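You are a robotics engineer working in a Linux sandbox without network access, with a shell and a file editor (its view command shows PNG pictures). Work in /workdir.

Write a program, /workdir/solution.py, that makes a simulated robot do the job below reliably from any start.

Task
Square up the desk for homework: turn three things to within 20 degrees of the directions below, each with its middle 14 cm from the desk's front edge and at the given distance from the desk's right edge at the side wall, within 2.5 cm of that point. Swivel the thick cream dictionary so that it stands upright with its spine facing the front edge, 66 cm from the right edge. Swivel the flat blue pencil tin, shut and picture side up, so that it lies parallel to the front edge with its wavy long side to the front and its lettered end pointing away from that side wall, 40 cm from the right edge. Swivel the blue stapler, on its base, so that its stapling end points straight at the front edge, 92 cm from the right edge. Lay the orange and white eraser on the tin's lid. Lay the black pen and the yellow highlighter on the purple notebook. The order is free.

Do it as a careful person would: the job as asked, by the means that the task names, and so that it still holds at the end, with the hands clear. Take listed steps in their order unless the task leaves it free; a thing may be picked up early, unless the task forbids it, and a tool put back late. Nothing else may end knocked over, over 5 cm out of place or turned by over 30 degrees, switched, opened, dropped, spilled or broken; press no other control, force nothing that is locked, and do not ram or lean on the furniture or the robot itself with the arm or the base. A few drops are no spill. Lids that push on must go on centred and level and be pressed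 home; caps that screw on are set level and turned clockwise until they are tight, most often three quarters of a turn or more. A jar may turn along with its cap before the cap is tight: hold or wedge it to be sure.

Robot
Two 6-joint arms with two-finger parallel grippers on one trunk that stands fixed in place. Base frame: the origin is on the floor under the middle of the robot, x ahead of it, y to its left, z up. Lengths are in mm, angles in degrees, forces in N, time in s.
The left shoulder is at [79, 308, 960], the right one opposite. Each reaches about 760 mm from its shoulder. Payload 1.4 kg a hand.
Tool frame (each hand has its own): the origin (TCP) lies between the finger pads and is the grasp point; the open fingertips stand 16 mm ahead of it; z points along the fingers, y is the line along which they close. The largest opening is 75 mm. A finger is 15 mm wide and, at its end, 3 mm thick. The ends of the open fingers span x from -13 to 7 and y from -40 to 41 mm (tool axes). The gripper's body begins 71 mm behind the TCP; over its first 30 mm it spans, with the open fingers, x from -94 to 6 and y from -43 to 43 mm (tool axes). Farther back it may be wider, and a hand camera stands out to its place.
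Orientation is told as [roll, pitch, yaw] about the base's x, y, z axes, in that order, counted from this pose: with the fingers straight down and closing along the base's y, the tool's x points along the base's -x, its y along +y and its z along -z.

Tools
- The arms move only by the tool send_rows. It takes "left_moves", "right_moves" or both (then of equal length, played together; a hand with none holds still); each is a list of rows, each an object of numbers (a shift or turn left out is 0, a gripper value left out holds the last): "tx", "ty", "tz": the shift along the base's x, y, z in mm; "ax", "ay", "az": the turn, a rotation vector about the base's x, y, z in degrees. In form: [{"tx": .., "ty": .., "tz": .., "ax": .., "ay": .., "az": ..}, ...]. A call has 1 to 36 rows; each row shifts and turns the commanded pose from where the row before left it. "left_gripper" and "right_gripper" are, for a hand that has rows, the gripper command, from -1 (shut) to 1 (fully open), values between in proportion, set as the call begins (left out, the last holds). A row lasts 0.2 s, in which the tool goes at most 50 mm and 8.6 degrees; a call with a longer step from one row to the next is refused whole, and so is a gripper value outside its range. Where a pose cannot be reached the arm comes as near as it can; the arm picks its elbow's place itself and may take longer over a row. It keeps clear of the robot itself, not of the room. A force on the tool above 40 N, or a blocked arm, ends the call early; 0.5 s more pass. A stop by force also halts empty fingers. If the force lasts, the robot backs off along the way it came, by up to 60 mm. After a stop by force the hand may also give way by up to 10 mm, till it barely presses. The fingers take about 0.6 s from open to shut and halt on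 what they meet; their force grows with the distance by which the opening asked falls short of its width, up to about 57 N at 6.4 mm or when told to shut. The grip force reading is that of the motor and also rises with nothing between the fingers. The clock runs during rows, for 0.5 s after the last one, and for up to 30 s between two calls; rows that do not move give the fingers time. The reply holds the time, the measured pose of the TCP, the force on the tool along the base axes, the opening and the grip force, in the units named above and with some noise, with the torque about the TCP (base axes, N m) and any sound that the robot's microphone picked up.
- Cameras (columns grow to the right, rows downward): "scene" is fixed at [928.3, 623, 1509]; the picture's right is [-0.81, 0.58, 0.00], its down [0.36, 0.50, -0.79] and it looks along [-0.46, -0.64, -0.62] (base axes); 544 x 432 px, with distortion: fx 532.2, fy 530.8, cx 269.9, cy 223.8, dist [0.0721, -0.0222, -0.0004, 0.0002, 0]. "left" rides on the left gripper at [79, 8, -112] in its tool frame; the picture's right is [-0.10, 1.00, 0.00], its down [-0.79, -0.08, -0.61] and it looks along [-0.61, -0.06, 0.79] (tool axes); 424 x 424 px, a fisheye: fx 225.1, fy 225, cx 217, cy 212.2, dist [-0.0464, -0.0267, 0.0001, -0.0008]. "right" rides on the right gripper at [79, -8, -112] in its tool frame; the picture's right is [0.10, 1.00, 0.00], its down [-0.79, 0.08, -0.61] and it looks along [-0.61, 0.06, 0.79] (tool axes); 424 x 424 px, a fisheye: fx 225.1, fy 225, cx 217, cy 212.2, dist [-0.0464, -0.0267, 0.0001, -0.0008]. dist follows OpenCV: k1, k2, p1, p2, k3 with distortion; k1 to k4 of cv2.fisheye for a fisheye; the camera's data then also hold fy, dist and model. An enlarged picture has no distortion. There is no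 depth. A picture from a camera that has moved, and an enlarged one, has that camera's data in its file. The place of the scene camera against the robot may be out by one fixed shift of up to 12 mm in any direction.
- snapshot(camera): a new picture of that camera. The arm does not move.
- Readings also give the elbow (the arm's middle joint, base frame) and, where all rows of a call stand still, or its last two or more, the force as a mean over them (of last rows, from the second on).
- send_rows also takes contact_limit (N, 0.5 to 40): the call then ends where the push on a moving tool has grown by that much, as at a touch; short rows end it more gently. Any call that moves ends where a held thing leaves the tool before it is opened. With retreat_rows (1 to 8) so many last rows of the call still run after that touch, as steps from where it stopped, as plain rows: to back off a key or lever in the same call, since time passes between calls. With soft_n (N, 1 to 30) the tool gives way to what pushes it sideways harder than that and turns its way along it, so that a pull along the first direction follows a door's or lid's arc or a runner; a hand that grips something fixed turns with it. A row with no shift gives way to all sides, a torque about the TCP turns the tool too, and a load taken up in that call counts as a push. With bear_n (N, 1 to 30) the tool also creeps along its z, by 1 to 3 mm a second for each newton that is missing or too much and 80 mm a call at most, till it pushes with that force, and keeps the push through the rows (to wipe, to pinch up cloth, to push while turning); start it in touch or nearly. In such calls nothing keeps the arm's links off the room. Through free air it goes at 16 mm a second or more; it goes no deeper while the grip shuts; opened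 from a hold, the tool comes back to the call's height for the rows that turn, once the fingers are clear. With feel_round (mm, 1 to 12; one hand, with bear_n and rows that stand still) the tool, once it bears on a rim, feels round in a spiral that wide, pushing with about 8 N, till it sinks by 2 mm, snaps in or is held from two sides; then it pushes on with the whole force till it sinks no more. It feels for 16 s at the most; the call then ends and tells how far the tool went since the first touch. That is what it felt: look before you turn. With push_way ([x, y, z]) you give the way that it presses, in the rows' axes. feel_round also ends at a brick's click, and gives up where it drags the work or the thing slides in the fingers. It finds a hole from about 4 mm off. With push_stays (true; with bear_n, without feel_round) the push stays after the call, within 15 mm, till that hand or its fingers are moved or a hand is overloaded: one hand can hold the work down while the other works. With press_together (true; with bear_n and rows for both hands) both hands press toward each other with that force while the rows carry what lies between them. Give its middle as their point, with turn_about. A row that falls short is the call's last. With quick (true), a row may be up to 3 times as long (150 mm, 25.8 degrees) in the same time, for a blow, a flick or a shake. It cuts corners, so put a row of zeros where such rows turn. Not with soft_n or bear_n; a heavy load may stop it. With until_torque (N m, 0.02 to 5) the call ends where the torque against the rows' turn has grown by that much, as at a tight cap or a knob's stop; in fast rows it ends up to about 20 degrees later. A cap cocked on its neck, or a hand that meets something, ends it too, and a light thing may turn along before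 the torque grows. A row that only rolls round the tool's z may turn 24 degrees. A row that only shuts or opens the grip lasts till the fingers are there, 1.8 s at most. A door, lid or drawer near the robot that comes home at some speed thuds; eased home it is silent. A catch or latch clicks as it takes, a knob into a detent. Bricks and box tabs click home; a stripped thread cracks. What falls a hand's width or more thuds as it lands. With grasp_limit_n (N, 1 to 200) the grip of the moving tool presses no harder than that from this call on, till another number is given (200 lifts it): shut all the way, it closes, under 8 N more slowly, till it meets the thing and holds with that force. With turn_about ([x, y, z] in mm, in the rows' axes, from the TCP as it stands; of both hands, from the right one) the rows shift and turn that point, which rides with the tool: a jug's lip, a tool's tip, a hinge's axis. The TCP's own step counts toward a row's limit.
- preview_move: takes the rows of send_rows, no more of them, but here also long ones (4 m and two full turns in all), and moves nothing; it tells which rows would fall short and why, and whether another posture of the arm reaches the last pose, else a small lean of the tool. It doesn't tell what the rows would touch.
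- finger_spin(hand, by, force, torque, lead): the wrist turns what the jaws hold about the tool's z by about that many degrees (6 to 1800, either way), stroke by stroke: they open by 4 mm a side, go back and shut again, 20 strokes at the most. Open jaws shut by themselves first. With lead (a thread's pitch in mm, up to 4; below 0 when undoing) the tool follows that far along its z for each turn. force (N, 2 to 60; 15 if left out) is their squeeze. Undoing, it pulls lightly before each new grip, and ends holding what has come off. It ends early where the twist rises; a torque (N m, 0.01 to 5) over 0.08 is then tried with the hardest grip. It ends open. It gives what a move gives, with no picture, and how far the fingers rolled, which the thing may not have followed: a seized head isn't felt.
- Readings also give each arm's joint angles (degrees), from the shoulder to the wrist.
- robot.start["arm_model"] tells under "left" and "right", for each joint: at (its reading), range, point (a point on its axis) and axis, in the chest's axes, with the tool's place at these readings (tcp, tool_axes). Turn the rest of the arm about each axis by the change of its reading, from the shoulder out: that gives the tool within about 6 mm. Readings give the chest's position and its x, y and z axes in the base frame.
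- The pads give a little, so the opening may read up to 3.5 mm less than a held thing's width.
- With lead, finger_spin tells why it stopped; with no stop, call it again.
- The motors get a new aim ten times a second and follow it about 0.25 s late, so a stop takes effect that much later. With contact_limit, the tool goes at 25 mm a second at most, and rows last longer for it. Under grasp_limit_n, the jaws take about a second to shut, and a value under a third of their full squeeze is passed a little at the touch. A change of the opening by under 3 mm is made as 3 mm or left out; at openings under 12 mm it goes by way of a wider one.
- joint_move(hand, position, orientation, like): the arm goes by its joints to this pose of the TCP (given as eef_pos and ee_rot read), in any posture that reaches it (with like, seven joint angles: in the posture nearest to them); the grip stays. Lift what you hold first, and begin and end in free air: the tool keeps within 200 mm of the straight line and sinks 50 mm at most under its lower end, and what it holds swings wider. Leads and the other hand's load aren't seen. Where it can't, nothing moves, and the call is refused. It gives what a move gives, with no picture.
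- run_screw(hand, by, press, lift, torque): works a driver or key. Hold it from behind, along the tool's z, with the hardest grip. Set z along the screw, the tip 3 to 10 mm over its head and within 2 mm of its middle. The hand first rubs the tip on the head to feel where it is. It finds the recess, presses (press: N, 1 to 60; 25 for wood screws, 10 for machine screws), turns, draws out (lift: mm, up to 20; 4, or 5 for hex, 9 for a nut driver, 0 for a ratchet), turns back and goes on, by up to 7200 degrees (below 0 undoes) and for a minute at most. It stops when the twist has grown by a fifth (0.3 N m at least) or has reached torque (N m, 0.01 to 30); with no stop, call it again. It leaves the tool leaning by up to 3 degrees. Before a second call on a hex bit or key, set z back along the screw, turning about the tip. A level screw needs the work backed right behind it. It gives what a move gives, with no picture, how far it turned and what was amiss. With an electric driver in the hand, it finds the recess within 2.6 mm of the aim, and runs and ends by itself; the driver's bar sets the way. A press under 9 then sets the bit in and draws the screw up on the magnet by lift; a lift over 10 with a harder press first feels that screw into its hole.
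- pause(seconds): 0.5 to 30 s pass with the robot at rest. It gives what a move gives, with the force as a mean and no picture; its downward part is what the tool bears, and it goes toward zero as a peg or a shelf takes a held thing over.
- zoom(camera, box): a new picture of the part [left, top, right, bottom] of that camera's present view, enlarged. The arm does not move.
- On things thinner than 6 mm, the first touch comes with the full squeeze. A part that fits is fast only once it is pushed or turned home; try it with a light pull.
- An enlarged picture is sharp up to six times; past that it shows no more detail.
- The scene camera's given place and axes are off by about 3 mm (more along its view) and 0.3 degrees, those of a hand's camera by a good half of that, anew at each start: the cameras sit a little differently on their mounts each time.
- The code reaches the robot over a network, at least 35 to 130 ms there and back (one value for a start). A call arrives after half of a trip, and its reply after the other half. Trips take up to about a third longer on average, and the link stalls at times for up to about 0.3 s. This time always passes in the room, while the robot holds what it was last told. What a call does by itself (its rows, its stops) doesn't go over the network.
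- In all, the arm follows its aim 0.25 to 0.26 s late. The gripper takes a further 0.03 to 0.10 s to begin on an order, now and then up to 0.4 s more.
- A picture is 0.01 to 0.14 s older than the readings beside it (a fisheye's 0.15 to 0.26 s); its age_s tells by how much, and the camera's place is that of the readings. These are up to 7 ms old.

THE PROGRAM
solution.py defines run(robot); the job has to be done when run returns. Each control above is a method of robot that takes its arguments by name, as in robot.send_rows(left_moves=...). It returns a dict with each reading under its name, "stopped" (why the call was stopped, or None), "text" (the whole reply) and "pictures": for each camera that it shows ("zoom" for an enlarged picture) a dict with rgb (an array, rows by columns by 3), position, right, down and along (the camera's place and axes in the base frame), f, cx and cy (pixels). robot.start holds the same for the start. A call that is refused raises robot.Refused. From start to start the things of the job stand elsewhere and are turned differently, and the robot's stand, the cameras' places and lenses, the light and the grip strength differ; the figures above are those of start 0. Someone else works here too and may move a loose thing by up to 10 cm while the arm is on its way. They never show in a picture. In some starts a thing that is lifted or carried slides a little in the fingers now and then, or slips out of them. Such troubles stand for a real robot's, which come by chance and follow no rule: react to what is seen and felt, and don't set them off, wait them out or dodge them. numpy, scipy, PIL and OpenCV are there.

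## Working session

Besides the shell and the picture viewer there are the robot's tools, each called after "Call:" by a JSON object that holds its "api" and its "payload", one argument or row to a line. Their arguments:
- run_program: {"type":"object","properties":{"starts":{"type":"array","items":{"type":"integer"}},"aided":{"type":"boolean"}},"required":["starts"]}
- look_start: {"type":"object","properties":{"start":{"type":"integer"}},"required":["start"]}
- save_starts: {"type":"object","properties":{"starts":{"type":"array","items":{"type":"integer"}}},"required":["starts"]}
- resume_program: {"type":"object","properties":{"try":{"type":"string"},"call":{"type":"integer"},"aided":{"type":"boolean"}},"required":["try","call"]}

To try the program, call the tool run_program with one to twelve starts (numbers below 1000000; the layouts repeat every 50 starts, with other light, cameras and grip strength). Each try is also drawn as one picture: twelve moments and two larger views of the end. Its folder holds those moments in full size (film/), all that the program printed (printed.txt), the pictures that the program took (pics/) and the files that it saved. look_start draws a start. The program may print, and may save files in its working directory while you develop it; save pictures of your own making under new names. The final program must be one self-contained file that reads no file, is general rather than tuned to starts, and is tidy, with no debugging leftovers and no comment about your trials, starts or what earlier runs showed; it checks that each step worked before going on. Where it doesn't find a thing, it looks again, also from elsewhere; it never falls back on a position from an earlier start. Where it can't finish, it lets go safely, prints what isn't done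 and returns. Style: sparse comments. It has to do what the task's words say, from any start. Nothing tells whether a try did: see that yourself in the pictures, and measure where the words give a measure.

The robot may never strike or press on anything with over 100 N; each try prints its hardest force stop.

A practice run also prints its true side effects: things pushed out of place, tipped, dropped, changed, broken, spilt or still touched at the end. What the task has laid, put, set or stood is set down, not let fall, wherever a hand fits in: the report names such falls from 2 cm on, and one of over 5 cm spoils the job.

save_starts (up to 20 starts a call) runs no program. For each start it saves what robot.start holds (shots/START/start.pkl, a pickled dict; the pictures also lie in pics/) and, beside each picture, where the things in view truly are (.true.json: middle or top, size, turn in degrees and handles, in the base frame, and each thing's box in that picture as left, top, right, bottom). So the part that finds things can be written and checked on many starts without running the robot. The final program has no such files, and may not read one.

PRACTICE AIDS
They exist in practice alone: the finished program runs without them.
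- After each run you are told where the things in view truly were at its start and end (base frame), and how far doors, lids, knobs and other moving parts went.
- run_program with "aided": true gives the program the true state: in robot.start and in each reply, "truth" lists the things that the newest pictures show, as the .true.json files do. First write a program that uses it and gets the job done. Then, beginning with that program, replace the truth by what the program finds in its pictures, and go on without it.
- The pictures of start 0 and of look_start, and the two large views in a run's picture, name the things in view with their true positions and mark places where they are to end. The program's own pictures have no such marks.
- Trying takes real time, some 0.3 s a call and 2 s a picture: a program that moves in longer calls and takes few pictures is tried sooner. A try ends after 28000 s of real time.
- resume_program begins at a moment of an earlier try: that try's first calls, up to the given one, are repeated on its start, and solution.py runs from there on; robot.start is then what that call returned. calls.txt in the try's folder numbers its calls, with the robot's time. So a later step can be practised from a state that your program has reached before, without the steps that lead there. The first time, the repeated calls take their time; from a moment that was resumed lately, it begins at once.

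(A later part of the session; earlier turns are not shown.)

```bash
cd /workdir/dev; cat p4_arm.py p5_world.py
```

```text
# ---------------------------------------------------------------- arms

SIDES = {'right': 1.0, 'left': -1.0}
LIMITS = np.array([(-148, 173), (-88, 118), (26, 175), (-88, 88), (2, 178), (-118, 118)], float)
SHOULDER = np.array([60.0, -300.0, 960.0])
UPPER, FORE, WRIST, BEND = 264.0, 252.3, 74.0, np.radians(13.77)
WRIST_TO_TCP = np.array([44.3, 0.0, 166.3])
TIP = np.array([0.0, 0.0, 16.0])
PLAY = np.array([0.2, 0.62, 0.52, 0.42, 0.38, 0.33])
DROOP = np.array([0.1, 0.17, -0.08, 0.08, 0.05, 0.07])
STIFFNESS = np.array([80, 80, 80, 10, 10, 10], float)
# Balls that fill the hand: x, y, z in the tool frame and radius. Those of a finger count y from its pad.
FINGER_BALLS = np.array([(-1, 1.5, 13.5, 3.5), (-9, 3, 4, 5), (1, 3, 4, 5), (-16, 6, -9, 8), (-2, 6, -9, 8),
                         (-24, 10, -28, 13), (-6, 10, -28, 13), (-26, 14, -58, 25)])
HAND_BALLS = np.array([(-70, -25, -97, 27), (-70, 25, -97, 27), (-18, -25, -97, 27), (-18, 25, -97, 27),
                       (-44, -55, -92, 25), (-44, 55, -92, 25), (-44, 0, -135, 42), (35, 0, -125, 22),
                       (84, 0, -120, 28)])
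FINGERS = 2 * len(FINGER_BALLS)


def arm_axes(heading):
    out = np.stack([np.cos(heading), np.sin(heading), 0 * heading], -1)
    return out, np.cross(UP, out), lambda pitch: np.sin(pitch)[..., None] * out + np.cos(pitch)[..., None] * UP


def forward(hand, q):
    """Tool position and axes, and the joints from the shoulder to the wrist."""
    q, mirror = np.radians(np.moveaxis(q, -1, 0)), np.array([1, SIDES[hand], 1])
    out, across, ray = arm_axes(q[0])
    last = ray(q[1] + q[2] + q[3])
    links = [SHOULDER + 20 * out, UPPER * ray(q[1]), FORE * ray(q[1] + q[2] - BEND), WRIST * last]
    joints = np.cumsum(np.stack(links, -2), -2) * mirror
    z = np.sin(q[4])[..., None] * last + np.cos(q[4])[..., None] * across
    x = np.cross(across, last)
    x = np.cos(q[5])[..., None] * x + np.sin(q[5])[..., None] * np.cross(z, x)
    R = np.stack([x * mirror, np.cross(z * mirror, x * mirror), z * mirror], -1)
    return joints[..., 3, :] + R @ WRIST_TO_TCP, R, joints


def inverse(hand, p, R):
    """Joint angles for a tool pose; out of reach, the elbow comes out straight, beyond its limit."""
    mirror = np.array([1, SIDES[hand], 1])
    x, z, w = R[..., 0] * mirror, R[..., 2] * mirror, (p - R @ WRIST_TO_TCP) * mirror - SHOULDER
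    heading = np.arctan2(w[..., 1], w[..., 0])
    out, across, ray = arm_axes(heading)
    pitch = np.arctan2((z * out).sum(-1), z[..., 2]) % (2 * np.pi)
    normal = np.cross(across, ray(pitch))
    r, h = (w * out).sum(-1) - 20 - WRIST * np.sin(pitch), w[..., 2] - WRIST * np.cos(pitch)
    elbow = np.arccos(np.clip((r * r + h * h - UPPER ** 2 - FORE ** 2) / (2 * UPPER * FORE), -1, 1))
    lift = np.arctan2(r, h) - np.arctan2(FORE * np.sin(elbow), UPPER + FORE * np.cos(elbow))
    return np.degrees(np.stack([heading, lift, elbow + BEND, pitch - lift - elbow - BEND,
                                np.arccos(np.clip((z * across).sum(-1), -1, 1)),
                                np.arctan2((x * np.cross(z, normal)).sum(-1), (x * normal).sum(-1))], -1))


def slack(q):
    return np.minimum(q - LIMITS[:, 0], LIMITS[:, 1] - q).min(-1)


def balls(hand, q, width):
    """Centres and radii of balls that fill the fingers, the hand and the arm."""
    p, R, joints = forward(hand, q)
    own = np.concatenate([(FINGER_BALLS + [0, width / 2, 0, 0]) * [1, s, 1, 1] for s in (-1, 1)] + [HAND_BALLS])
    _, elbow, knuckle, wrist = np.moveaxis(joints, -2, 0)
    across = unit(np.cross(UP, elbow - knuckle))
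    motor = wrist + 55 * np.cross(across, wrist - knuckle) / WRIST
    arm = [(wrist, 42), (motor, 38), (knuckle, 45), (elbow, 55)]
    arm += [(knuckle + t * (elbow - knuckle), 45) for t in (0.25, 0.5, 0.75)]
    centres = np.concatenate([p[..., None, :] + own[:, :3] @ np.swapaxes(R, -1, -2),
                              np.stack([c for c, _ in arm], -2)], -2)
    return centres, np.r_[own[:, 3], [r for _, r in arm]]


class Stopped(Exception):
    pass


class Arm:
    """One arm. q are its joint readings; p and R are where the belief says that the tool truly is."""

    def __init__(self, robot, hand, belief):
        self.robot, self.hand, self.belief = robot, hand, belief
        self.read(robot.start)
        self.home, self.aim, self.sag, self.load = self.q, forward(hand, self.q)[:2], -DROOP, 0.0
        self.asked = self.width

    def read(self, reply):
        self.q = np.delete(np.array(reply[self.hand + '_joint angles'], float), 2)
        self.width = reply[self.hand + '_gripper_width']

    def errors(self, e=None):
        """Joint offsets, shift and turn between the readings and the truth."""
        e = self.belief[self.hand] if e is None else e
        drift = forward(self.hand, self.home + e[:6])[0] - forward(self.hand, self.home)[0]
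        return e[:6], e[6:9] + e[9:12] - drift, turn(e[12:])

    def pose(self, q=None, e=None):
        offsets, shift, twist = self.errors(e)
        p, R, _ = forward(self.hand, (self.q if q is None else q) + offsets)
        return p + shift, twist @ R

    def solve(self, p, R):
        offsets, shift, twist = self.errors()
        return inverse(self.hand, p - shift, twist.T @ R) - offsets

    def balls(self, q=None, width=None):
        offsets, shift, _ = self.errors()
        centres, radii = balls(self.hand, (self.q if q is None else q) + offsets, width or self.width)
        return centres + shift, radii

    def send(self, rows, width=None, **options):
        if width is not None:
            self.asked = width
            options[self.hand + '_gripper'] = float(np.clip(width / 37.5 - 1, -1, 1))
        for k in range(0, len(rows), 36):
            moves = [dict(zip(('tx', 'ty', 'tz', 'ax', 'ay', 'az'), map(float, row))) for row in rows[k:k + 36]]
            try:
                reply = self.robot.send_rows(**{self.hand + '_moves': moves}, **options)
            except self.robot.Refused as refusal:
                reply = {**self.robot.pause(seconds=0.5), 'stopped': str(refusal)}
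            self.read(reply)
            if reply['stopped']:
                self.aim = forward(self.hand, self.q)[:2]
                raise Stopped(reply['stopped'])

    def grip(self, width, force=200):
        self.send(np.zeros((4 if width else 7, 6)), width, grasp_limit_n=force)

    def levers(self, q):
        """The lever in metres that a weight in the hand has about each joint."""
        turned = forward(self.hand, q[..., None, :] + np.degrees(1e-3) * np.eye(6))[0]
        return turned[..., 2] - forward(self.hand, q)[0][..., 2:]

    def through(self, way, pace=32.0):
        """Evenly paced joint angles along a chain of them."""
        p, R, _ = forward(self.hand, way)
        steps = np.maximum(np.linalg.norm(np.diff(p, axis=0), axis=1), np.abs(np.diff(way, axis=0)) @ [6, 5, 4, 3, 3, 4] / 1.5)
        run = np.r_[0, np.cumsum(steps + 1e-6)]
        marks = np.linspace(0, run[-1], 2 + int(run[-1] / pace))[1:]
        return np.stack([np.interp(marks, run, joint) for joint in way.T], 1)

    def follow(self, path, width=None, free=True, load=None):
        """Go through the joint angles, aiming ahead by the joints' play and by what the load bends them."""
        way = np.clip(np.diff(np.r_[[self.q], path], axis=0) / 0.04, -1, 1)
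        share = ramp(np.arange(len(path)), -1, min(len(path), 4) - 1)[:, None]
        loads = self.load + share * (0 if load is None else load - self.load)
        aims = path + PLAY * way + self.sag + np.degrees(loads * self.levers(path) / STIFFNESS)
        aims = np.clip(aims, LIMITS[:, 0], LIMITS[:, 1])
        self.load, rows = loads[-1, 0], []
        for p, R in zip(*forward(self.hand, aims)[:2]):
            step = np.r_[p - self.aim[0], turn_of(R @ self.aim[1].T)]
            n = 1 + int(max(np.linalg.norm(step[:3]) / 45, np.linalg.norm(step[3:]) / 8))
            rows += [step / n] * n
            self.aim = p, R
        self.send(rows + [np.zeros(6)], width)
        if free:
            self.sag = self.sag + 0.6 * np.abs(way[-1]) * np.clip(path[-1] - self.q, -1, 1)

    def bear(self, load):
        """Take up that many newtons of a held thing's weight, on the spot."""
        if load != self.load:
            self.follow(np.tile(self.q, (4, 1)), free=False, load=load)

    def settle(self, p, R, within=1.2):
        for _ in range(3):
            now, axes = self.pose()
            if np.linalg.norm(now - p) < within and np.linalg.norm(turn_of(axes @ R.T)) < within:
                break
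            self.follow(self.solve(p, R)[None])

    def line(self, p, R, pace=15.0, free=True):
        now, axes = self.pose()
        spin = turn_of(R @ axes.T)
        n = 1 + int(max(np.linalg.norm(p - now), 4 * np.linalg.norm(spin)) / pace)
        t = np.arange(1, n + 1)[:, None] / n
        self.follow(self.solve(now + t * (p - now), np.array([turn(v) for v in t * spin]) @ axes), free=free)


# ---------------------------------------------------------------- what is known

THINGS = ('book', 'notebook', 'tin', 'stapler', 'highlighter', 'eraser', 'pen')
SWIVEL = {'tin': (140, 400, -90), 'book': (140, 660, 0), 'stapler': (140, 920, 0)}
LAY = {'highlighter': 'notebook', 'pen': 'notebook', 'eraser': 'tin'}
STRIP = (340, 1250)
WOBBLE = np.array([1.5, 1.5, 1.5, 0.35, 0.35, 0.35])
ARM_SPREAD = np.r_[1, 1, 1, 3.5, 3.5, 3.5, 7, 7, 7, WOBBLE]


class Belief:
    """A Kalman filter over the scene camera's error, each arm's errors and the poses of the desk and the things."""

    def __init__(self):
        blocks = {'scene': [7, 7, 7, 0.3, 0.3, 0.3], 'left': ARM_SPREAD, 'right': ARM_SPREAD, 'desk': [1, 1, 1]}
        blocks.update((name, [1, 1, 1]) for name in THINGS)
        ends = np.cumsum([len(b) for b in blocks.values()])
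        self.index = {name: np.arange(end - len(b), end) for (name, b), end in zip(blocks.items(), ends)}
        self.x, self.P = np.zeros(ends[-1]), np.diag(np.concatenate(list(blocks.values())) ** 2.0)
        self.level, self.sure, self.held = {}, {}, None

    def __getitem__(self, name):
        return self.x[self.index[name]]

    def put(self, name, pose, z, spread=(12, 12, 8)):
        i = self.index[name]
        self.P[i], self.P[:, i] = 0, 0
        self.x[i], self.P[i, i], self.level[name] = pose, np.square(spread), z

    def loosen(self, name, spread):
        i = self.index[name]
        self.P[i, i] += np.square(spread)

    def wobble(self, hand, keep):
        i = self.index[hand][-6:]
        self.x[i] *= keep
        self.P[i] *= keep
        self.P[:, i] *= keep
        self.P[i, i] += (1 - keep ** 2) * WOBBLE ** 2

    def update(self, H, change, covariance):
        before = H @ self.P @ H.T
        K = np.linalg.solve(before, H @ self.P).T
        self.x += K @ change
        self.P -= K @ (before - covariance) @ K.T
        self.P = (self.P + self.P.T) / 2

    def marks(self):
        return [Mark(name, self[name], z) for name, z in self.level.items()]

    def place(self, name):
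        return np.r_[self[name], self.level[name]]

    def riders(self, name):
        return [other for other in LAY if self.level.get(other) and self.base_of(other) == name]

    def move(self, name, place):
        """Put the thing, with whatever lies on it, at that place."""
        for rider in self.riders(name):
            swivel = place[2] - self[name][2]
            self.x[self.index[rider]] = place[:3] + about_z(swivel) @ (self[rider] - self[name])
        self.x[self.index[name]], self.level[name] = place[:3], place[3]

    def doubtful(self):
        return [name for name in self.level if self.sure.get(name, 9) < 2 and SHAPES[name].ends == 360]

    def on_desk(self, x, y, yaw=0.0):
        desk = self['desk']
        return desk + about_z(desk[2]) @ [x, y, yaw]

    def base_of(self, name, pose=None):
        """The thing that a small thing lies on, if any."""
        middle = placed(np.zeros(3), self[name] if pose is None else pose)
        return next((m.name for m in self.marks() if name in LAY and m.name in LAY.values() and m.covers(middle)), None)


class Eyes:
    def __init__(self, robot, belief, arms):
        self.robot, self.belief, self.arms = robot, belief, arms
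        self.pictures = robot.start['pictures']
        self.gain = {camera: white_balance(self.pictures[camera]['rgb']) for camera in ('scene', *arms)}
        self.last, self.mount = {hand: arm.q for hand, arm in arms.items()}, {}
        self.rng, self.seam = np.random.default_rng(0), None
        for hand, arm in arms.items():
            view, (p, R) = View(self.pictures[hand], self.gain[hand]), arm.pose()
            self.mount[hand] = (p - view.pos) @ view.R, view.R.T @ R

    def open(self, camera, picture):
        """The picture's view from where the belief has its camera, and how that place depends on the belief."""
        arm = self.arms.get(camera)
        view = View(picture, self.gain[camera], self.mount.get(camera), arm.width if arm else 0)
        pos, R = view.pos, view.R

        def place(e):
            if not arm:
                return pos + e[:3], turn(e[3:]) @ R
            p, axes = arm.pose(e=e)
            axes = axes @ view.tool[1].T
            return p - axes @ view.tool[0], axes

        if arm:
            self.belief.wobble(camera, 0.9 * np.exp(-np.linalg.norm(arm.q - self.last[camera]) / 40))
            self.last[camera] = arm.q
        others = [np.column_stack(a.balls()) + [0, 0, 0, 12] for a in self.arms.values() if a is not arm]
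        view.screens = np.concatenate(others)
        e = self.belief[camera]
        view.camera, view.guess = camera, place(e)
        view.pos, view.R = view.guess
        view.slope = np.array([np.r_[p - view.pos, turn_of(axes @ view.R.T)] * 100
                               for p, axes in map(place, e + 0.01 * np.eye(len(e)))]).T
        return view

    def align(self, view, start=None, skip=()):
        """Fit the view to the things that it should show; from many starts while its camera's place is vague."""
        belief = self.belief
        everything = belief.marks()
        view.pos, view.R = view.guess
        for m in everything:
            m.measure(view, everything, 4)
        skip = {belief.held, *skip}
        names = [m.name for m in everything if m.count >= 6 and m.name not in skip]
        rest = [m for m in everything if m.name not in names]
        H = np.zeros((6 + 3 * len(names), len(belief.x)))
        H[:6, belief.index[view.camera]] = view.slope
        for k, name in enumerate(names):
            H[6 + 3 * k + np.arange(3), belief.index[name]] = 1
        prior = H @ belief.P @ H.T
        vague = start is None and np.trace(prior[3:6, 3:6]) > 3
        starts = [np.zeros(6) if start is None else start]
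        if vague:
            starts += list(self.rng.multivariate_normal(starts[0], prior[:6, :6], 24))
        results = []
        for x in starts:
            view.pos, view.R = view.guess
            marks = [Mark(name, belief[name], belief.level[name]) for name in names]
            x = np.r_[x, np.zeros(3 * len(names))] if start is not None else prior[:, :6] @ np.linalg.solve(prior[:6, :6], x)
            x, covariance = fit(view, marks, prior, (20, 14, 8, 5) if vague else (10, 6, 4), rest, x)
            score = sum(np.sqrt(m.count) * m.support ** 2 for m in marks) - 0.1 * x @ np.linalg.solve(prior, x)
            results.append((score, marks, (H, x, covariance), (view.pos, view.R)))
        _, marks, outcome, (view.pos, view.R) = max(results, key=lambda r: r[0])
        return marks, outcome

    def study(self, view, fresh=()):
        """Learn from a view; search it for things that are unknown, not where they were or named as fresh.
        Returns the things that it shows and those that it should show but does not."""
        belief = self.belief
        for name in belief.level:
            belief.loosen(name, (0.4, 0.4, 0.05 if name == 'desk' else 0.2))
        for name in fresh:
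            belief.loosen(name, (1.5, 1.5, 1) if view.tool else (5, 5, 3))
        marks, outcome = self.align(view)
        tracked, weak = {m.name: m for m in marks}, {m.name for m in marks if m.support < 0.55}
        if weak:
            marks, outcome = self.align(view, skip=weak)
        gone = {m.name for m in tracked.values() if m.support < 0.4 and m.count >= 20 and m.seen > 0.45}
        found = {name for name in THINGS if name != belief.held and (name in {*fresh, *gone} or name not in belief.level)
                 and self.search(view, name, tracked.get(name))}
        if found:
            marks, outcome = self.align(view, outcome[1][:6], weak - found)
        belief.update(*outcome)
        self.place_corner()
        gone -= {'desk', *found}
        for name in () if view.tool else gone:
            del belief.level[name]
        return [m.name for m in marks if m.support > 0.6], gone

    def search(self, view, name, tracked):
        """Whether the view shows the thing elsewhere than tracked has it; the belief then takes that place."""
        belief, shape = self.belief, SHAPES[name]
        x, y, yaw = belief[name]
        hint = (yaw, belief.sure[name]) if name in belief.sure else (SWIVEL.get(name, [0] * 3)[2], 0.3)
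        front, right, _ = belief['desk']
        area = np.array([[front - 30, front + STRIP[0] + (10 if name in LAY else 60)], [right - 10, right + STRIP[1]]])
        if name in belief.level:
            area = np.clip([[x - 220, x + 220], [y - 220, y + 220]], area[:, :1], area[:, 1:])
        others = [m for m in belief.marks() if m.name != name]
        bases = [None] + [m for m in others if name in belief.sure and m.name in (LAY.get(name), belief.base_of(name))]
        found = [match for base in bases for match in spot(view, name, area.ravel(), base, others, hint)]
        if not found:
            return False
        mark, sure = max(found, key=lambda match: match[0].worth())
        if tracked and (tracked.worth() > 0.85 * mark.worth() or tracked.z and tracked.support > 0.65):
            apart = np.linalg.norm(mark.pose[:2] - tracked.pose[:2])
            if apart > 15 or abs(wrap(mark.pose[2] - yaw, 180)) > 12 or mark.worth() < 0.85 * tracked.worth():
                return False
            belief.sure[name] = sure
            if abs(wrap(mark.pose[2] - yaw, shape.ends)) < 90:
                return False
        belief.put(name, mark.pose, mark.z)
        belief.sure[name] = sure
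        for other in others:
            if name not in LAY and other.name in LAY and not other.z and mark.covers(placed(np.zeros(3), other.pose)):
                del belief.level[other.name]
        return True

    def look(self, hand, fresh=()):
        """Look with the hand, and ask the scene camera about whatever the hand's camera misses.
        If a fresh thing is in its place after all, the arm's errors are estimated anew."""
        belief, picture = self.belief, self.robot.snapshot(camera=hand)['pictures'][hand]
        seen, gone = self.study(self.open(hand, picture), fresh)
        places = {name: belief.place(name) for name in fresh if name in gone}
        for name in THINGS:
            if name in belief.level and name not in seen and name in {*gone, *fresh}:
                seen += self.inspect(name)
        if any(name in belief.level and np.abs(belief.place(name) - at).max() < 8 for name, at in places.items()):
            belief.loosen(hand, ARM_SPREAD / 2)
            again, gone = self.study(self.open(hand, picture), fresh)
            seen += again
        return seen, gone

    def zoom(self, points):
        """An enlarged scene picture that holds the given points."""
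        whole = self.open('scene', self.pictures['scene'])
        uv = whole.project(points).clip(0, whole.size)
        half = np.clip(np.max(np.ptp(uv, axis=0) / whole.size) / 2, 0.09, 0.5) * whole.size
        middle = np.clip((uv.min(0) + uv.max(0)) / 2, half, whole.size - half)
        frame = np.r_[np.ceil(middle - half), np.floor(middle + half)]
        return self.robot.zoom(camera='scene', box=frame.tolist())['pictures']['zoom']

    def inspect(self, name):
        picture = self.zoom(placed(box(-170, 170, -170, 170, 0, SHAPES[name].size[2]), self.belief[name]))
        return self.study(self.open('scene', picture), [name])[0]

    def scan(self, fresh=()):
        for y in range(0, STRIP[1] - 200, 270):
            picture = self.zoom(placed(box(-20, STRIP[0], y - 30, y + 380, 0, 60), self.belief['desk']))
            self.study(self.open('scene', picture), [*fresh, *self.belief.doubtful()])

    def place_corner(self):
        """Slide the desk's corner along the front edge to where the scene camera saw the wall."""
        belief, view = self.belief, self.open('scene', self.pictures['scene'])
        ray = view.R @ self.seam
        point = view.pos + ray * (DESK_Z - view.pos[2]) / ray[2]
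        belief.x[belief.index['desk']] = belief.on_desk(0, relative(point, belief['desk'])[1])

    def survey(self):
        belief = self.belief
        whole = self.open('scene', self.pictures['scene'])
        front, seams = front_edge([whole]), []
        for y in (-550, -750, -350):
            picture = self.zoom(placed(box(0, 340, y - 130, y + 130, 0, 0), front))
            seams.append(wall_line(self.open('scene', picture), front))
            if seams[-1][0] > 0.7:
                break
        _, corner = max(seams, key=lambda seam: seam[0])
        self.seam = (placed(np.array([170.0, 0, 0]), corner) - whole.pos) @ whole.R
        belief.put('desk', corner, 0, (30, 1, 2))
        self.study(whole)
        self.scan()
        views = [self.open(hand, self.pictures[hand]) for hand in self.arms]
        views = [view for view in views if len(self.study(view, belief.doubtful())[0]) > 1]
        front = front_edge([self.open('scene', self.pictures['scene']), *views])
        if abs(relative(placed(np.zeros(3), front), belief['desk'])[0]) > 12:
            belief.put('desk', front, 0, (6, 1, 0.5))
            self.place_corner()
            self.scan()
```

```bash
cd /workdir/dev; cat p6_plan.py p7_work.py; cat devtail.py
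```

```text
# ---------------------------------------------------------------- planning
# A place is x, y, yaw and the height above the desk; a grasp is the tool's pose in the thing's frame.

# Where the fingertips may go (along, across and up the thing; the first is best), by how much their closing
# may swivel it, their opening and force, and how high the thing is carried. What is not lifted slides,
# with so many newtons of its weight taken off the desk.
Grip = namedtuple('Grip', 'along across height skew opening force lift relief', defaults=(0, 0))
SKEWS = (0, -12, 12, -24, 24)
GRIPS = {
    'pen': Grip((0, -25, 25), (0, -3, 3), (0,), SKEWS, 27, 25, 15),
    'highlighter': Grip((0, -20, 20), (0, -4, 4), (0,), SKEWS, 36, 25, 15),
    'eraser': Grip((0,), (0, -4, 4), (0,), SKEWS, 41, 25, 15),
    'tin': Grip((-60, 25, 70), (2,), (5,), (0,), 75, 25),
    'stapler': Grip((20, -10, -35, 50, -55), (0,), (4,), SKEWS, 75, 25),
    'book': Grip((0, -12, 12, -24, 24, -40, 40), (0,), (175, 150), (0,), 75, 200, relief=5.5),
}
CLEAR = 12
Plan = namedtuple('Plan', 'name arm grasp skew route cost frees', defaults=(None,))


def grid(*axes):
    return np.stack(np.meshgrid(*axes, indexing='ij'), -1).reshape(-1, len(axes)).astype(float)


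def raised(places, by):
    return places + np.multiply.outer(by, [0, 0, 0, 1])


def depth(name, grasp):
    """How far the fingertips reach below the thing's top."""
    return SHAPES[name].size[2] - (grasp[0] + grasp[1] @ TIP)[..., 2]


def spread(points, places):
    """Points of a thing's own frame at each of the places."""
    at = np.stack([places[..., 0], places[..., 1], DESK_Z + places[..., 3]], -1)
    return points @ np.swapaxes(about_z(places[..., 2]), -1, -2) + at[..., None, :]


def tool_at(grasp, places):
    return spread(grasp[0][..., None, :], places)[..., 0, :], about_z(places[..., 2]) @ grasp[1]


def skewed(name, grasp, skew, place):
    """The thing's place once fingers that stand askew to it have closed."""
    z = grasp[1][..., 2]
    pivot = grasp[0] + grasp[1] @ TIP + z * (depth(name, grasp) / 2 / np.minimum(z[..., 2], -0.5))[..., None]
    moved = ((about_z(place[2]) - about_z(place[2] + skew)) @ pivot[..., None])[..., 0]
    return place + np.stack([moved[..., 0], moved[..., 1], skew, 0 * skew], -1)


def hover(arm, p, R):
    """A pose to look from: higher than this one and nearer to the shoulder."""
    return p + 45 * UP + 30 * unit((SHOULDER * [1, SIDES[arm.hand], 1] - p) * [1, 1, 0]), R


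def grasps(name):
    """Tool positions and axes, skews and costs."""
    grip, book = GRIPS[name], name == 'book'
    options = grid(grip.along, grip.across, grip.height, (0, 180), np.arange(-10, 86 if book else 61, 5), grip.skew)
    flip, lean, skew = options[:, 3:].T
    R = about_z(flip) @ Rotation.from_rotvec(np.outer(lean, [0, -1, 0]), degrees=True).as_matrix() @ DOWN
    cost = np.abs(options - options[0]) @ [0.07 if book or grip.lift else 0.006, 0.3, 0.02, 0, 0, 0.15]
    return options[:, :3] - R @ TIP, R, skew, cost + ((lean - 15) / (45 if book else 25)) ** 2


def footprint(name):
    x, y, _ = SHAPES[name].body[-1]
    points = grid(np.linspace(-x, x, int(x / 5) + 2), np.linspace(-y, y, int(y / 5) + 2), [1])
    if name == 'tin':
        points = points[[cv2.pointPolygonTest(np.float32(TIN_LID), tuple(p[:2]), True) > -4 for p in points]]
    return points


def gaps(points, boxes):
    best = np.full(points.shape[:-1], 500.0)
    for pose, z, corners in boxes:
        local = relative(points, pose, z)
        best = np.minimum(best, np.linalg.norm(local - np.clip(local, corners[0], corners[-1]), axis=-1))
    return best


class Planner:
    def __init__(self, belief, arms):
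        self.belief, self.arms = belief, arms

    def boxes(self, names):
        return [(self.belief[name], self.belief.level[name], SHAPES[name].body) for name in names]

    def obstacles(self, without=()):
        desk = self.belief['desk']
        wall, back = box(-2000, 2000, -500, 0, -800, 2000), box(STRIP[0] + 10, 900, 0, 1400, 0, 120)
        trunk = box(-50, 150, -400, 400, 0, 120)
        return self.boxes(name for name in THINGS if name in self.belief.level and name not in without) + [
            (desk, 0, wall), (desk, 0, back), (np.zeros(3), 0, trunk)]

    def room(self, arm, q, width, touching=()):
        """What clearance the arm has to spare. Its fingers may touch the named things and the desk."""
        centres, radii = arm.balls(q, width)
        gap = gaps(centres, self.obstacles(touching))
        near = self.boxes(touching) + [(self.belief['desk'], 0, box(0, 900, 0, 1400, -40, 0))]
        first = FINGERS if touching else 0
        gap[..., first:] = np.minimum(gap[..., first:], gaps(centres[..., first:, :], near))
        other = next(a for a in self.arms.values() if a is not arm)
        rest, sizes = other.balls(other.home, 75)
        for centre, size in zip(rest[sizes > 25], sizes[sizes > 25]):
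            gap = np.minimum(gap, np.linalg.norm(centres - centre, axis=-1) - size - 15)
        return (gap - radii - np.where(np.arange(len(radii)) < FINGERS, 2, 7)).min(-1)

    def strain(self, arm, name, p, R, touching):
        """What it costs to have the tool there, infinite where the arm cannot, and the joint angles."""
        q = arm.solve(p, R)
        free = slack(q)
        cost, ok = np.full(free.shape, np.inf), free > 4
        room = self.room(arm, q[ok], GRIPS[name].opening, touching)
        cost[ok] = np.where(room > 0, 3 * ramp(-free[ok], -24, -4) ** 2 + 4 * ramp(-room, -22, 0) ** 2, np.inf)
        return cost, q

    def visits(self, arm, name, grasp, places, base):
        """Strain for each grasp at each place, with the way down to it."""
        grasp, touching = (grasp[0][:, None], grasp[1][:, None]), self.touching(name, base)
        p, R = tool_at(grasp, places)
        cost, q = self.strain(arm, name, p, R, touching)
        ok = np.isfinite(cost)
        above = (p + (depth(name, grasp)[..., None] + CLEAR) * UP)[ok], R[ok]
        cost[ok] += 0.2 * sum(self.strain(arm, name, *pose, touching)[0] for pose in (above, hover(arm, *above)))
        return cost, q

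    def touching(self, name, base):
        return {name, *self.belief.riders(name), base or name}

    def clear(self, name, places):
        return gaps(spread(footprint(name), places), self.obstacles([name, *self.belief.riders(name)])).min(-1)

    def goals(self, name, within):
        """The places where the thing may end, and their costs."""
        belief = self.belief
        if name in SWIVEL:
            off = grid(*[np.arange(-18, 19, 6)] * 2, (0, -7, 7), [0])
            off = off[np.hypot(off[:, 0], off[:, 1]) <= within]
            places, cost = np.r_[belief.on_desk(*SWIVEL[name]), 0] + off, 2 * ((off / 7) ** 2).sum(1)
            gap = self.clear(name, places)
            return places[gap > 4], (cost + 3 * ramp(-gap, -12, -4))[gap > 4]
        base, lane = SHAPES[LAY[name]], 25 if LAY[name] == 'notebook' else 0
        along, side, yaw = grid((0, -20, 20, -40, 40), np.unique([-lane, lane, -1.7 * lane, 1.7 * lane]), np.arange(0, 360, 15)).T
        local = np.c_[(about_z(yaw) @ np.c_[along, side, 0 * side][..., None])[:, :2, 0], yaw, 0 * yaw + base.size[2]]
        margin = (base.body[-1, :2] - np.abs(spread(SHAPES[name].body, local)[..., :2])).min((1, 2))
        cost = 3 * ramp(-margin, -22, 0) + (along / 30) ** 2 + (np.abs(side) - lane) / 15 + np.sin(np.radians(2 * yaw)) ** 2 / 2
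        pose = belief[LAY[name]]
        places = np.c_[placed(local[:, :3] * [1, 1, 0], pose)[:, :2], yaw + pose[2], local[:, 3]]
        others = self.obstacles([name, LAY[name]])
        ok = (margin > -6) & (gaps(spread(footprint(name), places), others).min(-1) > 12)
        return places[ok], cost[ok]

    def stops(self, name):
        """Free places on the desk near the thing."""
        start = self.belief.place(name) * [1, 1, 1, 0]
        off = grid(*[np.arange(-160, 161, 40)] * 2, (0, -25, 25, -50, 50, -90, 90), [0])
        places = start + off
        inside = relative(spread(SHAPES[name].body, places), self.belief['desk'])[..., 0].min(-1) > 10
        ok = inside & (self.clear(name, places) > 20) & (np.abs(off).sum(1) > 0)
        return places[ok], np.linalg.norm(off, axis=1)[ok] / 60

    def route(self, arm, name, grasp, start, goal, base):
        """Places through which the thing can go, close to the desk, or None."""
        goal = np.r_[goal[:2], start[2] + wrap(goal[2] - start[2]), goal[3]]
        touching = self.touching(name, base) | self.touching(name, self.belief.base_of(name))
        need = min(6.0, self.clear(name, np.array([start, goal]) * [1, 1, 1, 0] + [0, 0, 0, max(start[3], goal[3])]).min() - 1)
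        lift, t = GRIPS[name].lift, np.linspace(0, 1, 25)[:, None]
        floor = max(self.belief.level[name], goal[3])
        bends = grid(*[np.arange(-120, 121, 40)] * 2, np.array([0, -0.5, 0.5]) * (goal[2] - start[2]), [0])
        bends = bends[np.argsort(np.linalg.norm(bends, axis=1), kind='stable')]
        for batch in np.split(bends, [1, 20, 70]):
            for height in [floor + lift] + [SHAPES['tin'].size[2] + lift] * (name in LAY):
                routes = start + t * (goal - start) + np.sin(np.pi * t) * batch[:, None]
                routes[..., 3] = height
                on_desk = relative(spread(np.zeros((1, 3)), routes), self.belief['desk'])[..., 0, 0]
                routes = routes[(on_desk.min(1) > min(30, on_desk[0, 0] - 1)) & (self.clear(name, routes).min(1) > need)]
                cost, q = self.strain(arm, name, *tool_at(grasp, routes), touching)
                ok = np.isfinite(cost).all(1) & (np.abs(np.diff(q, axis=1)).max((1, 2), initial=0) < 40)
                if ok.any():
                    return np.r_[[start], routes[np.argmax(ok)], [goal]]
        return None

    def plans(self, name, places, costs, base=None, held=None):
        """Ways to bring the thing to one of the places with one grasp, the best first."""
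        place, options = self.belief.place(name), []
        for arm in [held.arm] if held else self.arms.values():
            if held:
                (p, R), skew, cost, first = (a[None] for a in held.grasp), np.zeros(1), np.zeros(1), arm.q[None, None]
            else:
                p, R, skew, cost = grasps(name)
                starts = skewed(name, (p, R), skew, place)
                extra, first = self.visits(arm, name, (p, R), starts[:, None], self.belief.base_of(name))
                cost = np.where((skew == 0) | (self.clear(name, starts) > 10), cost + extra[:, 0], np.inf)
                count = len(GRIPS[name].skew)
                best = np.arange(0, len(cost), count) + cost.reshape(-1, count).argmin(1)
                best = best[np.isfinite(cost[best])]
                p, R, skew, cost, first = (a[best] for a in (p, R, skew, cost, first))
            extra, last = self.visits(arm, name, (p, R), places, base)
            travel = np.abs(last - first).max(-1, initial=0)
            total = np.where(travel < 170, cost[:, None] + costs + extra + travel / 90, np.inf)
            best = [np.unravel_index(i, total.shape) for i in np.argsort(total, None)[:400]]
            options += [(total[g, k], arm, (p[g], R[g]), skew[g], k) for g, k in best if np.isfinite(total[g, k])]
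        tried = []
        for cost, arm, grasp, skew, k in sorted(options, key=lambda option: option[0]):
            key = np.r_[places[k], grasp[0], 100 * grasp[1][:, 0], 100 * SIDES[arm.hand]]
            if len(tried) < 12 and all(np.abs(key - old).max() > 24 for old in tried):
                tried.append(key)
                start = skewed(name, grasp, skew, place)
                route = self.route(arm, name, grasp, start, places[k], base)
                lookout = arm.solve(*hover(arm, *tool_at(grasp, raised(start, depth(name, grasp) + CLEAR))))
                if route is not None and (held or self.way(arm, arm.home, lookout, 75) is not None):
                    yield Plan(name, arm, grasp, skew, route, cost)

    def direct(self, name, within=9, held=None):
        return next(self.plans(name, *self.goals(name, within), LAY.get(name), held), None)

    def halfway(self, name, within=9):
        """A move to a place from which a second grasp can finish the job."""
        goals, costs = self.goals(name, within)
        places, way = self.stops(name)
        onward = np.full(len(places), np.inf)
        p, R, skew, cost = grasps(name)
        p, R, cost = (a[skew == 0] for a in (p, R, cost))
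        for arm in self.arms.values():
            end = cost + (self.visits(arm, name, (p, R), goals, LAY.get(name))[0] + costs).min(1, initial=np.inf)
            ok = np.isfinite(end)
            extra = self.visits(arm, name, (p[ok], R[ok]), places, None)[0]
            onward = np.minimum(onward, (end[ok, None] + extra).min(0, initial=np.inf))
        ok = np.isfinite(onward)
        return next((plan for plan in self.plans(name, places[ok], (way + onward)[ok])
                     if self.supposing(name, plan.route[-1], name, within)), None)

    def supposing(self, name, place, job, within=18):
        """Whether the job could be done with the named thing at that place, or gone."""
        belief = self.belief
        x, level = belief.x.copy(), dict(belief.level)
        belief.move(name, place)
        try:
            return self.direct(job, within) is not None
        finally:
            belief.x, belief.level = x, level

    def make_room(self, job, names):
        """A move of one of the named things that frees the way for the job."""
        for name in names:
            if name not in (job, LAY.get(job)) and self.supposing(name, np.array([-2000.0, 0, 0, 0]), job):
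                places, cost = self.stops(name)
                ends = [self.belief[job]] + ([self.belief.on_desk(*SWIVEL[job])] if job in SWIVEL else [])
                gap = gaps(spread(footprint(name), places), [(pose, 0, SHAPES[job].body) for pose in ends]).min(-1)
                for plan in self.plans(name, places, cost + 10 * ramp(-gap, -110, -20)):
                    if self.supposing(name, plan.route[-1], job):
                        return plan._replace(frees=job)
        return None

    def way(self, arm, start, goal, width):
        """Joint angles that take the empty hand from start to goal through free air, or None."""
        nodes = [start, goal, arm.home]
        for p, R in (arm.pose(start), arm.pose(goal)):
            inward = unit((SHOULDER * [1, SIDES[arm.hand], 1] - p) * [1, 1, 0])
            lifted = np.array([p + up * UP + back * inward for up, back in grid((50, 130, 220, 300), (0, 80, 170))])
            nodes += list(arm.solve(lifted, np.broadcast_to(R, (len(lifted), 3, 3))))
        regular, rng = len(nodes), np.random.default_rng(0)
        for end in (start, goal):
            near = end + rng.normal(0, 1, (200, 6)) * np.linspace(4, 20, 200)[:, None]
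            nodes += list(near[(slack(near) > 5) & (self.room(arm, near, width) > 15)][::3][:20])
        nodes, t = np.array(nodes), np.linspace(0, 1, 24)[:, None]
        nodes[2:] = np.clip(nodes[2:], LIMITS[:, 0] + 5, LIMITS[:, 1] - 5)
        need = min(3.0, self.room(arm, nodes[:2], width).min() - 3)
        for count in (2, regular, len(nodes)):
            i, j = np.triu_indices(count, 1)
            room = self.room(arm, nodes[i, None] + t * (nodes[j] - nodes[i])[:, None], width)
            crowding = ramp(-room, -30, 0).mean(1)
            length = (np.abs(nodes[j] - nodes[i]) @ [3, 3, 3, 1, 1, 0.5] + 10) * (1 + 6 * crowding)
            graph = np.zeros((count, count))
            graph[i, j] = np.where(room.min(1) > need, length, 0)
            _, before = shortest_path(graph, directed=False, indices=1, return_predecessors=True)
            if before[0] >= 0 and (count > 2 or room.min() > min(20.0, room[0, 0] - 2, room[0, -1] - 2)):
                visited = [0]
                while visited[-1] != 1:
                    visited.append(before[visited[-1]])
                return nodes[visited]
        return None


# ---------------------------------------------------------------- doing the job

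ORDER = ('highlighter', 'pen', 'tin', 'eraser', 'book', 'stapler')


class Worker:
    def __init__(self, robot):
        self.belief = Belief()
        self.arms = {hand: Arm(robot, hand, self.belief) for hand in SIDES}
        self.eyes = Eyes(robot, self.belief, self.arms)
        self.planner = Planner(self.belief, self.arms)
        self.moves, self.tries = dict.fromkeys(THINGS, 0), dict.fromkeys(THINGS, 0)
        self.freed = None

    def travel(self, arm, goal, width=None):
        way = self.planner.way(arm, arm.q, goal, max(width or 0, arm.width))
        if way is None:
            raise Stopped('no free way')
        arm.follow(arm.through(way), width)

    def rest(self, but=None):
        for arm in self.arms.values():
            if arm is not but and np.abs(arm.q - arm.home).max() > 3:
                self.travel(arm, arm.home)

    def unchanged(self, places, name):
        """Whether everything is still about where a plan for the named thing assumed it."""
        for other, place in places.items():
            if other not in self.belief.level:
                return False
            off = self.belief.place(other) - place
            size = max(np.hypot(*off[:2]), abs(wrap(off[2], 360 if other == name else 180)))
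            if size > (12 if other == name else 20) + 2 * self.tries[name]:
                return False
        return True

    def approach(self, plan):
        """Bring the open fingers round the thing, looking on the way. False if the plan no longer holds."""
        name, arm, grip, belief = plan.name, plan.arm, GRIPS[plan.name], self.belief
        places = {other: belief.place(other) for other in THINGS if other in belief.level}
        top = depth(name, plan.grasp)

        def tool(lift):
            return tool_at(plan.grasp, raised(skewed(name, plan.grasp, plan.skew, belief.place(name)), lift))

        def confirmed():
            seen, missed = self.eyes.look(arm.hand, [name])
            if name not in seen or (name in missed and self.tries[name] < 3):
                belief.level.pop(name, None)
            elif SHAPES[name].ends == 180:
                belief.x[belief.index[name][2]] = places[name][2] + wrap(belief[name][2] - places[name][2], 180)
            return self.unchanged(places, name)

        self.rest(but=arm)
        self.travel(arm, arm.solve(*hover(arm, *tool(top + CLEAR))), grip.opening)
        if not confirmed():
            return False
        arm.line(*tool(top + CLEAR))
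        if not confirmed():
            return False
        arm.settle(*tool(top + CLEAR))
        for lift in (top - 12, 0) if name in SWIVEL else (-5,):
            p, R = tool(lift)
            arm.line(p, R, 8, free=False)
            short = arm.pose()[0][2] - p[2]
            if short > (7 if name in SWIVEL else 12):
                raise Stopped('the fingers landed on something')
        if short > 7:
            arm.line(p + (short - 3) * UP, R, free=False)
        self.eyes.look(arm.hand)
        return self.unchanged(places, name)

    def held_place(self, plan):
        p, R = plan.arm.pose()
        axes = R @ plan.grasp[1].T
        at = p - axes @ plan.grasp[0]
        return np.array([at[0], at[1], np.degrees(np.arctan2(axes[1, 0], axes[0, 0])), 0.0])

    def carry(self, plan):
        """Take the held thing along its route, up to where it is to be lowered."""
        arm, lift, route = plan.arm, GRIPS[plan.name].lift, plan.route[1:-1]
        way = np.r_[[arm.q], arm.solve(*tool_at(plan.grasp, route))]
        if lift:
            arm.follow(arm.through(way[:2], 10), free=False)
        arm.follow(arm.through(way[1:], 16 if lift else 9), free=False, load=GRIPS[plan.name].relief)
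        aim = route[-1]
        for _ in range(0 if lift else 3):
            short = route[-1] - self.held_place(plan)
            short[2] = wrap(short[2])
            if not 3 < np.abs(short).max() < 30:
                break
            aim = aim + 0.9 * short
            arm.line(*tool_at(plan.grasp, aim), 3, free=False)

    def shift(self, plan):
        name, arm, grip, belief = plan.name, plan.arm, GRIPS[plan.name], self.belief
        arm.grip(0, grip.force)
        width = arm.width
        if not 0.55 * SHAPES[name].size[1] < width < SHAPES[name].size[1] + 6:
            raise Stopped('the fingers did not close on it')
        belief.held = name
        belief.move(name, skewed(name, plan.grasp, plan.skew, belief.place(name)))
        base = belief.base_of(name, plan.route[-1, :3])
        route = self.planner.route(arm, name, plan.grasp, belief.place(name), plan.route[-1], base)
        plan = plan if route is None else plan._replace(route=route)
        arm.bear(grip.relief / 2)
        for _ in range(3):
            try:
                self.carry(plan)
            finally:
                belief.move(name, self.held_place(plan))
            if arm.width < width - 5:
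                raise Stopped('it slipped out')
            if not base:
                return
            target = {base: belief.place(base)}
            self.eyes.look(arm.hand, [base])
            if base not in belief.level:
                self.eyes.scan()
            if base not in belief.level or self.unchanged(target, name):
                return
            plan = self.planner.direct(name, held=plan)
            if plan is None:
                return

    def let_go(self, plan):
        """Set down what the hand holds, open it, lift it clear and look at the result."""
        name, arm, grip, belief = plan.name, plan.arm, GRIPS[plan.name], self.belief
        if belief.held:
            place = self.held_place(plan)
            base = belief.base_of(name, place[:3])
            place[3] = SHAPES[base].size[2] if base else 0
            belief.move(name, place)
            for moved in (name, *belief.riders(name)):
                belief.put(moved, belief[moved], belief.level[moved], (5, 5, 4))
            with suppress(Stopped):
                arm.bear(0)
                if grip.lift and arm.width > 0.4 * SHAPES[name].size[1]:
                    arm.line(*tool_at(plan.grasp, raised(place, -4)), 5, free=False)
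        belief.held, arm.load = None, 0.0
        for _ in range(2):
            with suppress(Stopped):
                if min(arm.asked, arm.width) < grip.opening - 4:
                    arm.grip(grip.opening)
        p, R = arm.pose()
        clear = DESK_Z + belief.level.get(name, 0) + SHAPES[name].size[2] + CLEAR - (R @ TIP)[2]
        if p[2] < clear + 20:
            p[2] = max(p[2], clear)
            arm.line(p, R, 10)
            q = arm.solve(*hover(arm, p, R))
            if slack(q) > 2 and self.planner.room(arm, q, arm.width) > 0:
                arm.line(*hover(arm, p, R), 20)
            self.eyes.look(arm.hand, [name])

    def miss(self, name):
        """How far a thing is from where the task wants it, as a share of what the task allows."""
        belief = self.belief
        if name not in belief.level or LAY.get(name, name) not in belief.level:
            return np.inf
        if name in LAY:
            base = SHAPES[LAY[name]]
            off = np.abs(relative(placed(np.zeros(3), belief[name]), belief[LAY[name]])[:2])
            return (off / (base.body[-1, :2] - 8)).max() if belief.level[name] else np.inf
        off = belief[name] - belief.on_desk(*SWIVEL[name])
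        return max(np.hypot(*off[:2]) / 25, abs(wrap(off[2])) / 20)

    def undone(self):
        return [name for name in ORDER
                if self.miss(name) > (0.85 if name in LAY else min(0.4 + 0.12 * self.moves[name], 0.9))]

    def choose(self):
        known = [name for name in ORDER if name in self.belief.level and LAY.get(name, name) in self.belief.level]
        jobs = sorted((name for name in self.undone() if name in known and self.tries[name] < 9),
                      key=lambda name: self.tries[name] // 3)
        movable = jobs + [name for name in known if name not in jobs]
        planner, awkward = self.planner, []
        if self.freed in jobs and (plan := planner.direct(self.freed) or planner.direct(self.freed, 18)):
            return plan
        for plan in filter(None, map(planner.direct, jobs)):
            if plan.cost < 6:
                return plan
            awkward.append(plan)
        others = chain(map(planner.halfway, jobs), (planner.direct(name, 18) for name in jobs),
                       (planner.halfway(name, 18) for name in jobs), (planner.make_room(name, movable) for name in jobs))
        return min(awkward, key=lambda plan: plan.cost) if awkward else next(filter(None, others), None)

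    def find(self):
        """Look for things whose place is unknown: with the scene camera, then from above the front edge."""
        def lost():
            return any(name not in self.belief.level for name in THINGS)

        if lost():
            self.rest()
            self.eyes.scan()
        for hand, y in (('right', 480), ('right', 220), ('left', 700), ('left', 1000)):
            arm = self.arms[hand]
            q = arm.solve(np.r_[self.belief.on_desk(20, y)[:2], 1050], DOWN)
            if lost() and slack(q) > 4 and self.planner.room(arm, q, 75) > 10:
                self.rest(but=arm)
                self.travel(arm, q, 75)
                self.eyes.look(hand)

    def step(self):
        """Do one move. False if a fresh look at the whole desk leaves none to do."""
        self.find()
        plan = self.choose()
        if plan is None:
            self.rest()
            self.eyes.scan(ORDER)
            self.find()
            plan = self.choose()
        if plan is None:
            return False
        self.tries[plan.name] += 1
        try:
            if self.approach(plan):
                self.shift(plan)
                self.moves[plan.name] += 1
                self.freed = plan.frees
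        finally:
            self.let_go(plan)
        return True

    def run(self):
        self.eyes.survey()
        for _ in range(40):
            try:
                if not self.step():
                    break
            except Stopped as trouble:
                print('Interrupted:', trouble)
        with suppress(Stopped):
            self.rest()
        left = [name for name in ORDER if self.miss(name) > 1]
        print('Not done: ' + ', '.join(left) if left else 'Done.')


def run(robot):
    Worker(robot).run()


# ---- development only
import pickle, time, traceback
np.set_printoptions(suppress=True, linewidth=200, precision=1)
_N={'book':'book','blue pencil tin':'tin','stapler':'stapler','eraser':'eraser','pen':'pen','highlighter':'highlighter','notebook':'notebook'}
class Spy:
    def __init__(s, robot):
        s.r, s.start, s.Refused, s.log, s.truth = robot, robot.start, robot.Refused, [('start', {}, robot.start)], {}
        s.note(robot.start)
    def note(s, r):
        for t in r.get('truth') or []:
            if t['name'] in _N:
                n=_N[t['name']]; v=np.array([*t['centre'],t['yaw']+(90 if n in('book','notebook') else 0)],float)
                if n in s.truth and (np.abs(v-s.truth[n])[:3].max()>1.5): T('      TRUTH',n,s.truth[n],'->',v)
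                s.truth[n]=v
    def __getattr__(s, name):
        def call(**kw):
            r = getattr(s.r, name)(**kw); s.log.append((name, kw, r)); s.note(r)
            if r.get('stopped'): T('   STOPPED', r['stopped'])
            for line in r.get('text','').split('\n'):
                if 'sound' in line or 'heard' in line: T('   ', line[:150])
            return r
        return call
_trace=None; _spy=None; _views=[]
def T(*a): print(len(_spy.log)-1 if _spy else 0, *a, file=_trace, flush=True)
def _wrap(cls, name, before=None, after=None):
    f=getattr(cls,name)
    def g(self,*a,**k):
        if before: before(self,*a,**k)
        r=f(self,*a,**k)
        if after: after(self,r,*a,**k)
        return r
    setattr(cls,name,g)
def _plan(w,p):
    if p is None: T('PLAN none', w.undone()); return
    T('PLAN',p.name,p.arm.hand,'lean',round(np.degrees(np.arccos(-p.grasp[1][2,2]))),'tip',p.grasp[0]+p.grasp[1]@TIP,'skew',p.skew,'cost',round(p.cost,1),p.route[0],'->',p.route[-1])
def _study(e,r,view,fresh=()):
    if r[1]: T('  GONE',r[1])
    b=e.belief; M=b.marks()
    for m in M: m.measure(view,M,4)
    T('  look',view.camera,' '.join(f'{m.name[:3]}{"*"*(m.name in fresh)}:{m.support:.2f}/{m.count}' for m in M if m.count>=6),'LOST '+str([n for n in THINGS if n not in b.level]) if len(b.level)<8 else '',
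      *[b.place(n) for n in fresh[:1] if n in b.level], 'dz %.1f'%(e.arms[view.camera].pose()[0][2]-DESK_Z) if view.tool else '')
    _views.append((len(_spy.log)-1,view.camera,view.pos,view.R,{n:b.place(n) for n in b.level},b.held,b.x.copy(),b.P.astype(np.float32),dict(b.sure),list(fresh)))
def _follow(a,r,path,*x,**k):
    d=forward(a.hand,a.q)[0]-forward(a.hand,path[-1])[0]; rep=_spy.log[-1][2]
    T('    move',a.hand[0],len(path),'err',d,'dq',a.q-path[-1],'F',np.array(rep[a.hand+'_force']).round(),'w',a.width,'load %.1f'%a.load if a.load else '')
_wrap(Worker,'choose',after=_plan); _wrap(Eyes,'study',after=_study); _wrap(Arm,'follow',after=_follow)
_wrap(Arm,'grip',after=lambda a,r,*x,**k: T('    grip',x,a.width,_spy.log[-1][2][a.hand+'_finger_force']))
_run = run; _print = print
def run(robot):
    global _trace,_spy
    _trace=open('trace.txt','w'); _spy = Spy(robot); t = time.process_time()
    try: _run(_spy)
    except Exception: T(traceback.format_exc()); raise
    finally:
        print('calls', len(_spy.log), 'pics', sum(n in ('zoom', 'snapshot') for n, _, _ in _spy.log), 'cpu', round(time.process_time() - t))
        pickle.dump((_spy.log,_views), open('log.pkl', 'wb'))
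```

```bash
cd /workdir; ls runs | tail -45 | tr '\n' ' '; echo; awk '$1>=84 && $1<=94' runs/012_start54/trace.txt | cut -c1-220; echo; awk '$1>=104 && $1<=114' runs/012_start62/trace.txt | cut -c1-220; grep -l "landed" runs/0{09,10,11,12}*/printed.txt
```

```text
003_start2 006_start0 006_start11 006_start112 007_start10 007_start101 007_start107 007_start116 007_start13 007_start17 007_start19 007_start3 007_start56 007_start6 008_start0 009_start1 009_start2 009_start3 009_start4 010_start10 010_start11 010_start12 010_start5 010_start6 010_start7 010_start8 010_start9 011_start13 011_start14 011_start15 011_start16 011_start17 011_start19 011_start57 011_start61 012_start50 012_start52 012_start53 012_start54 012_start55 012_start58 012_start59 012_start62 012_start66 012_start67 
84     move l 15 err [0.5 2.2 4. ] dq [-0.2 -0.3 -0.2 -0.   0.  -0.2] F [-8. -4. -2.] w 75.1 
85   look left boo:0.86/54 sta*:0.93/59  [668.1 450.  309.7   0. ] dz 125.7
86     move l 4 err [ 1.2 -0.4  1.3] dq [ 0.1 -0.2  0.3 -0.6  0.1  0.1] F [-8. -2. -1.] w 75.1 
87   look left boo:0.71/48 sta*:0.88/64  [667.2 450.4 309.5   0. ] dz 82.9
88     move l 1 err [-6.  -1.2 -7.3] dq [-0.1 -0.   1.1  0.6 -0.1 -0.1] F [-4. -2. -2.] w 75.1 
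89     move l 1 err [ 4.3 -0.3  7.4] dq [ 0.2 -0.2 -0.6 -0.4  0.1  0.4] F [-7. -3. -1.] w 75.1 
90     move l 1 err [-2.  -0.  -3.1] dq [-0.1  0.3 -0.   0.5 -0.3 -0.4] F [-1. -2.  1.] w 75.1 
91     move l 3 err [ 1.1 -0.8 -2.4] dq [ 0.2  0.5 -0.5  0.1  0.3  0.1] F [8. 3. 1.] w 75.1 
92     move l 6 err [0.6 0.7 1.6] dq [-0.  -0.2  0.  -0.2  0.1  0.1] F [ 0. -0.  1.] w 75.1 
93   GONE {'stapler'}
93   look left boo:0.59/45 sta:0.00/49  dz 17.4
94   look scene des:1.00/61 boo:0.89/99 sta*:0.85/60  [670.  449.6 309.6   0. ] 

104     move l 11 err [-0.7 -1.2  1.4] dq [ 0.2 -0.5  0.2  0.   0.1  0.2] F [3. 1. 1.] w 74.5 
105     move r 16 err [4.4 0.7 5. ] dq [-0.1 -0.  -0.8 -0.2 -0.2 -0.1] F [-9. -1. -0.] w 74.9 
106   look right not:0.93/80 tin*:0.97/88 hig:0.98/48 pen:0.93/39 era:0.80/39  [ 599.3 -186.3  319.9    0. ] dz 97.6
107     move r 4 err [ 0.1 -0.1  0.6] dq [ 0.  -0.1  0.2 -0.1  0.1 -0.1] F [-13.  -2.   0.] w 74.9 
108   look right not:0.83/64 tin*:0.96/109 hig:0.90/48 pen:0.90/22 era:0.89/58  [ 600.  -187.1  319.8    0. ] dz 49.2
109       TRUTH tin [ 599. -183.  791.  -40.] -> [ 596. -185.  791.  -41.]
109     move r 1 err [-13.1  -1.7 -23. ] dq [ 0.   0.   4.2 -0.6 -0.2  0.1] F [7. 2. 0.] w 74.9 
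110     move r 1 err [-12.3  -3.4 -11.8] dq [ 0.   0.1  1.6  1.6  0.4 -0. ] F [-2. -0. -1.] w 74.9 
111     move r 1 err [ -9.1  -1.5 -17.9] dq [ 0.   0.1  3.1 -0.6  0.   0.1] F [-3. -1. -0.] w 74.9 
112       TRUTH tin [ 595. -185.  791.  -42.] -> [ 597. -184.  791.  -40.]
112       TRUTH eraser [ 606. -185.  811.  -41.] -> [ 607. -183.  811.  -39.]
112     move r 2 err [3.5 0.7 3.1] dq [ 0.   0.8 -2.   0.6  0.  -0. ] F [ 9.  3. -1.] w 74.9 
113     move r 2 err [4.3 0.6 5.1] dq [ 0.   0.1 -1.  -0.1  0.1 -0. ] F [-2. -0. -1.] w 74.9 
114   look right not:0.72/38 tin:0.88/107 hig:0.88/45 era:0.87/64  dz 23.7
runs/010_start7/printed.txt
runs/012_start53/printed.txt
```

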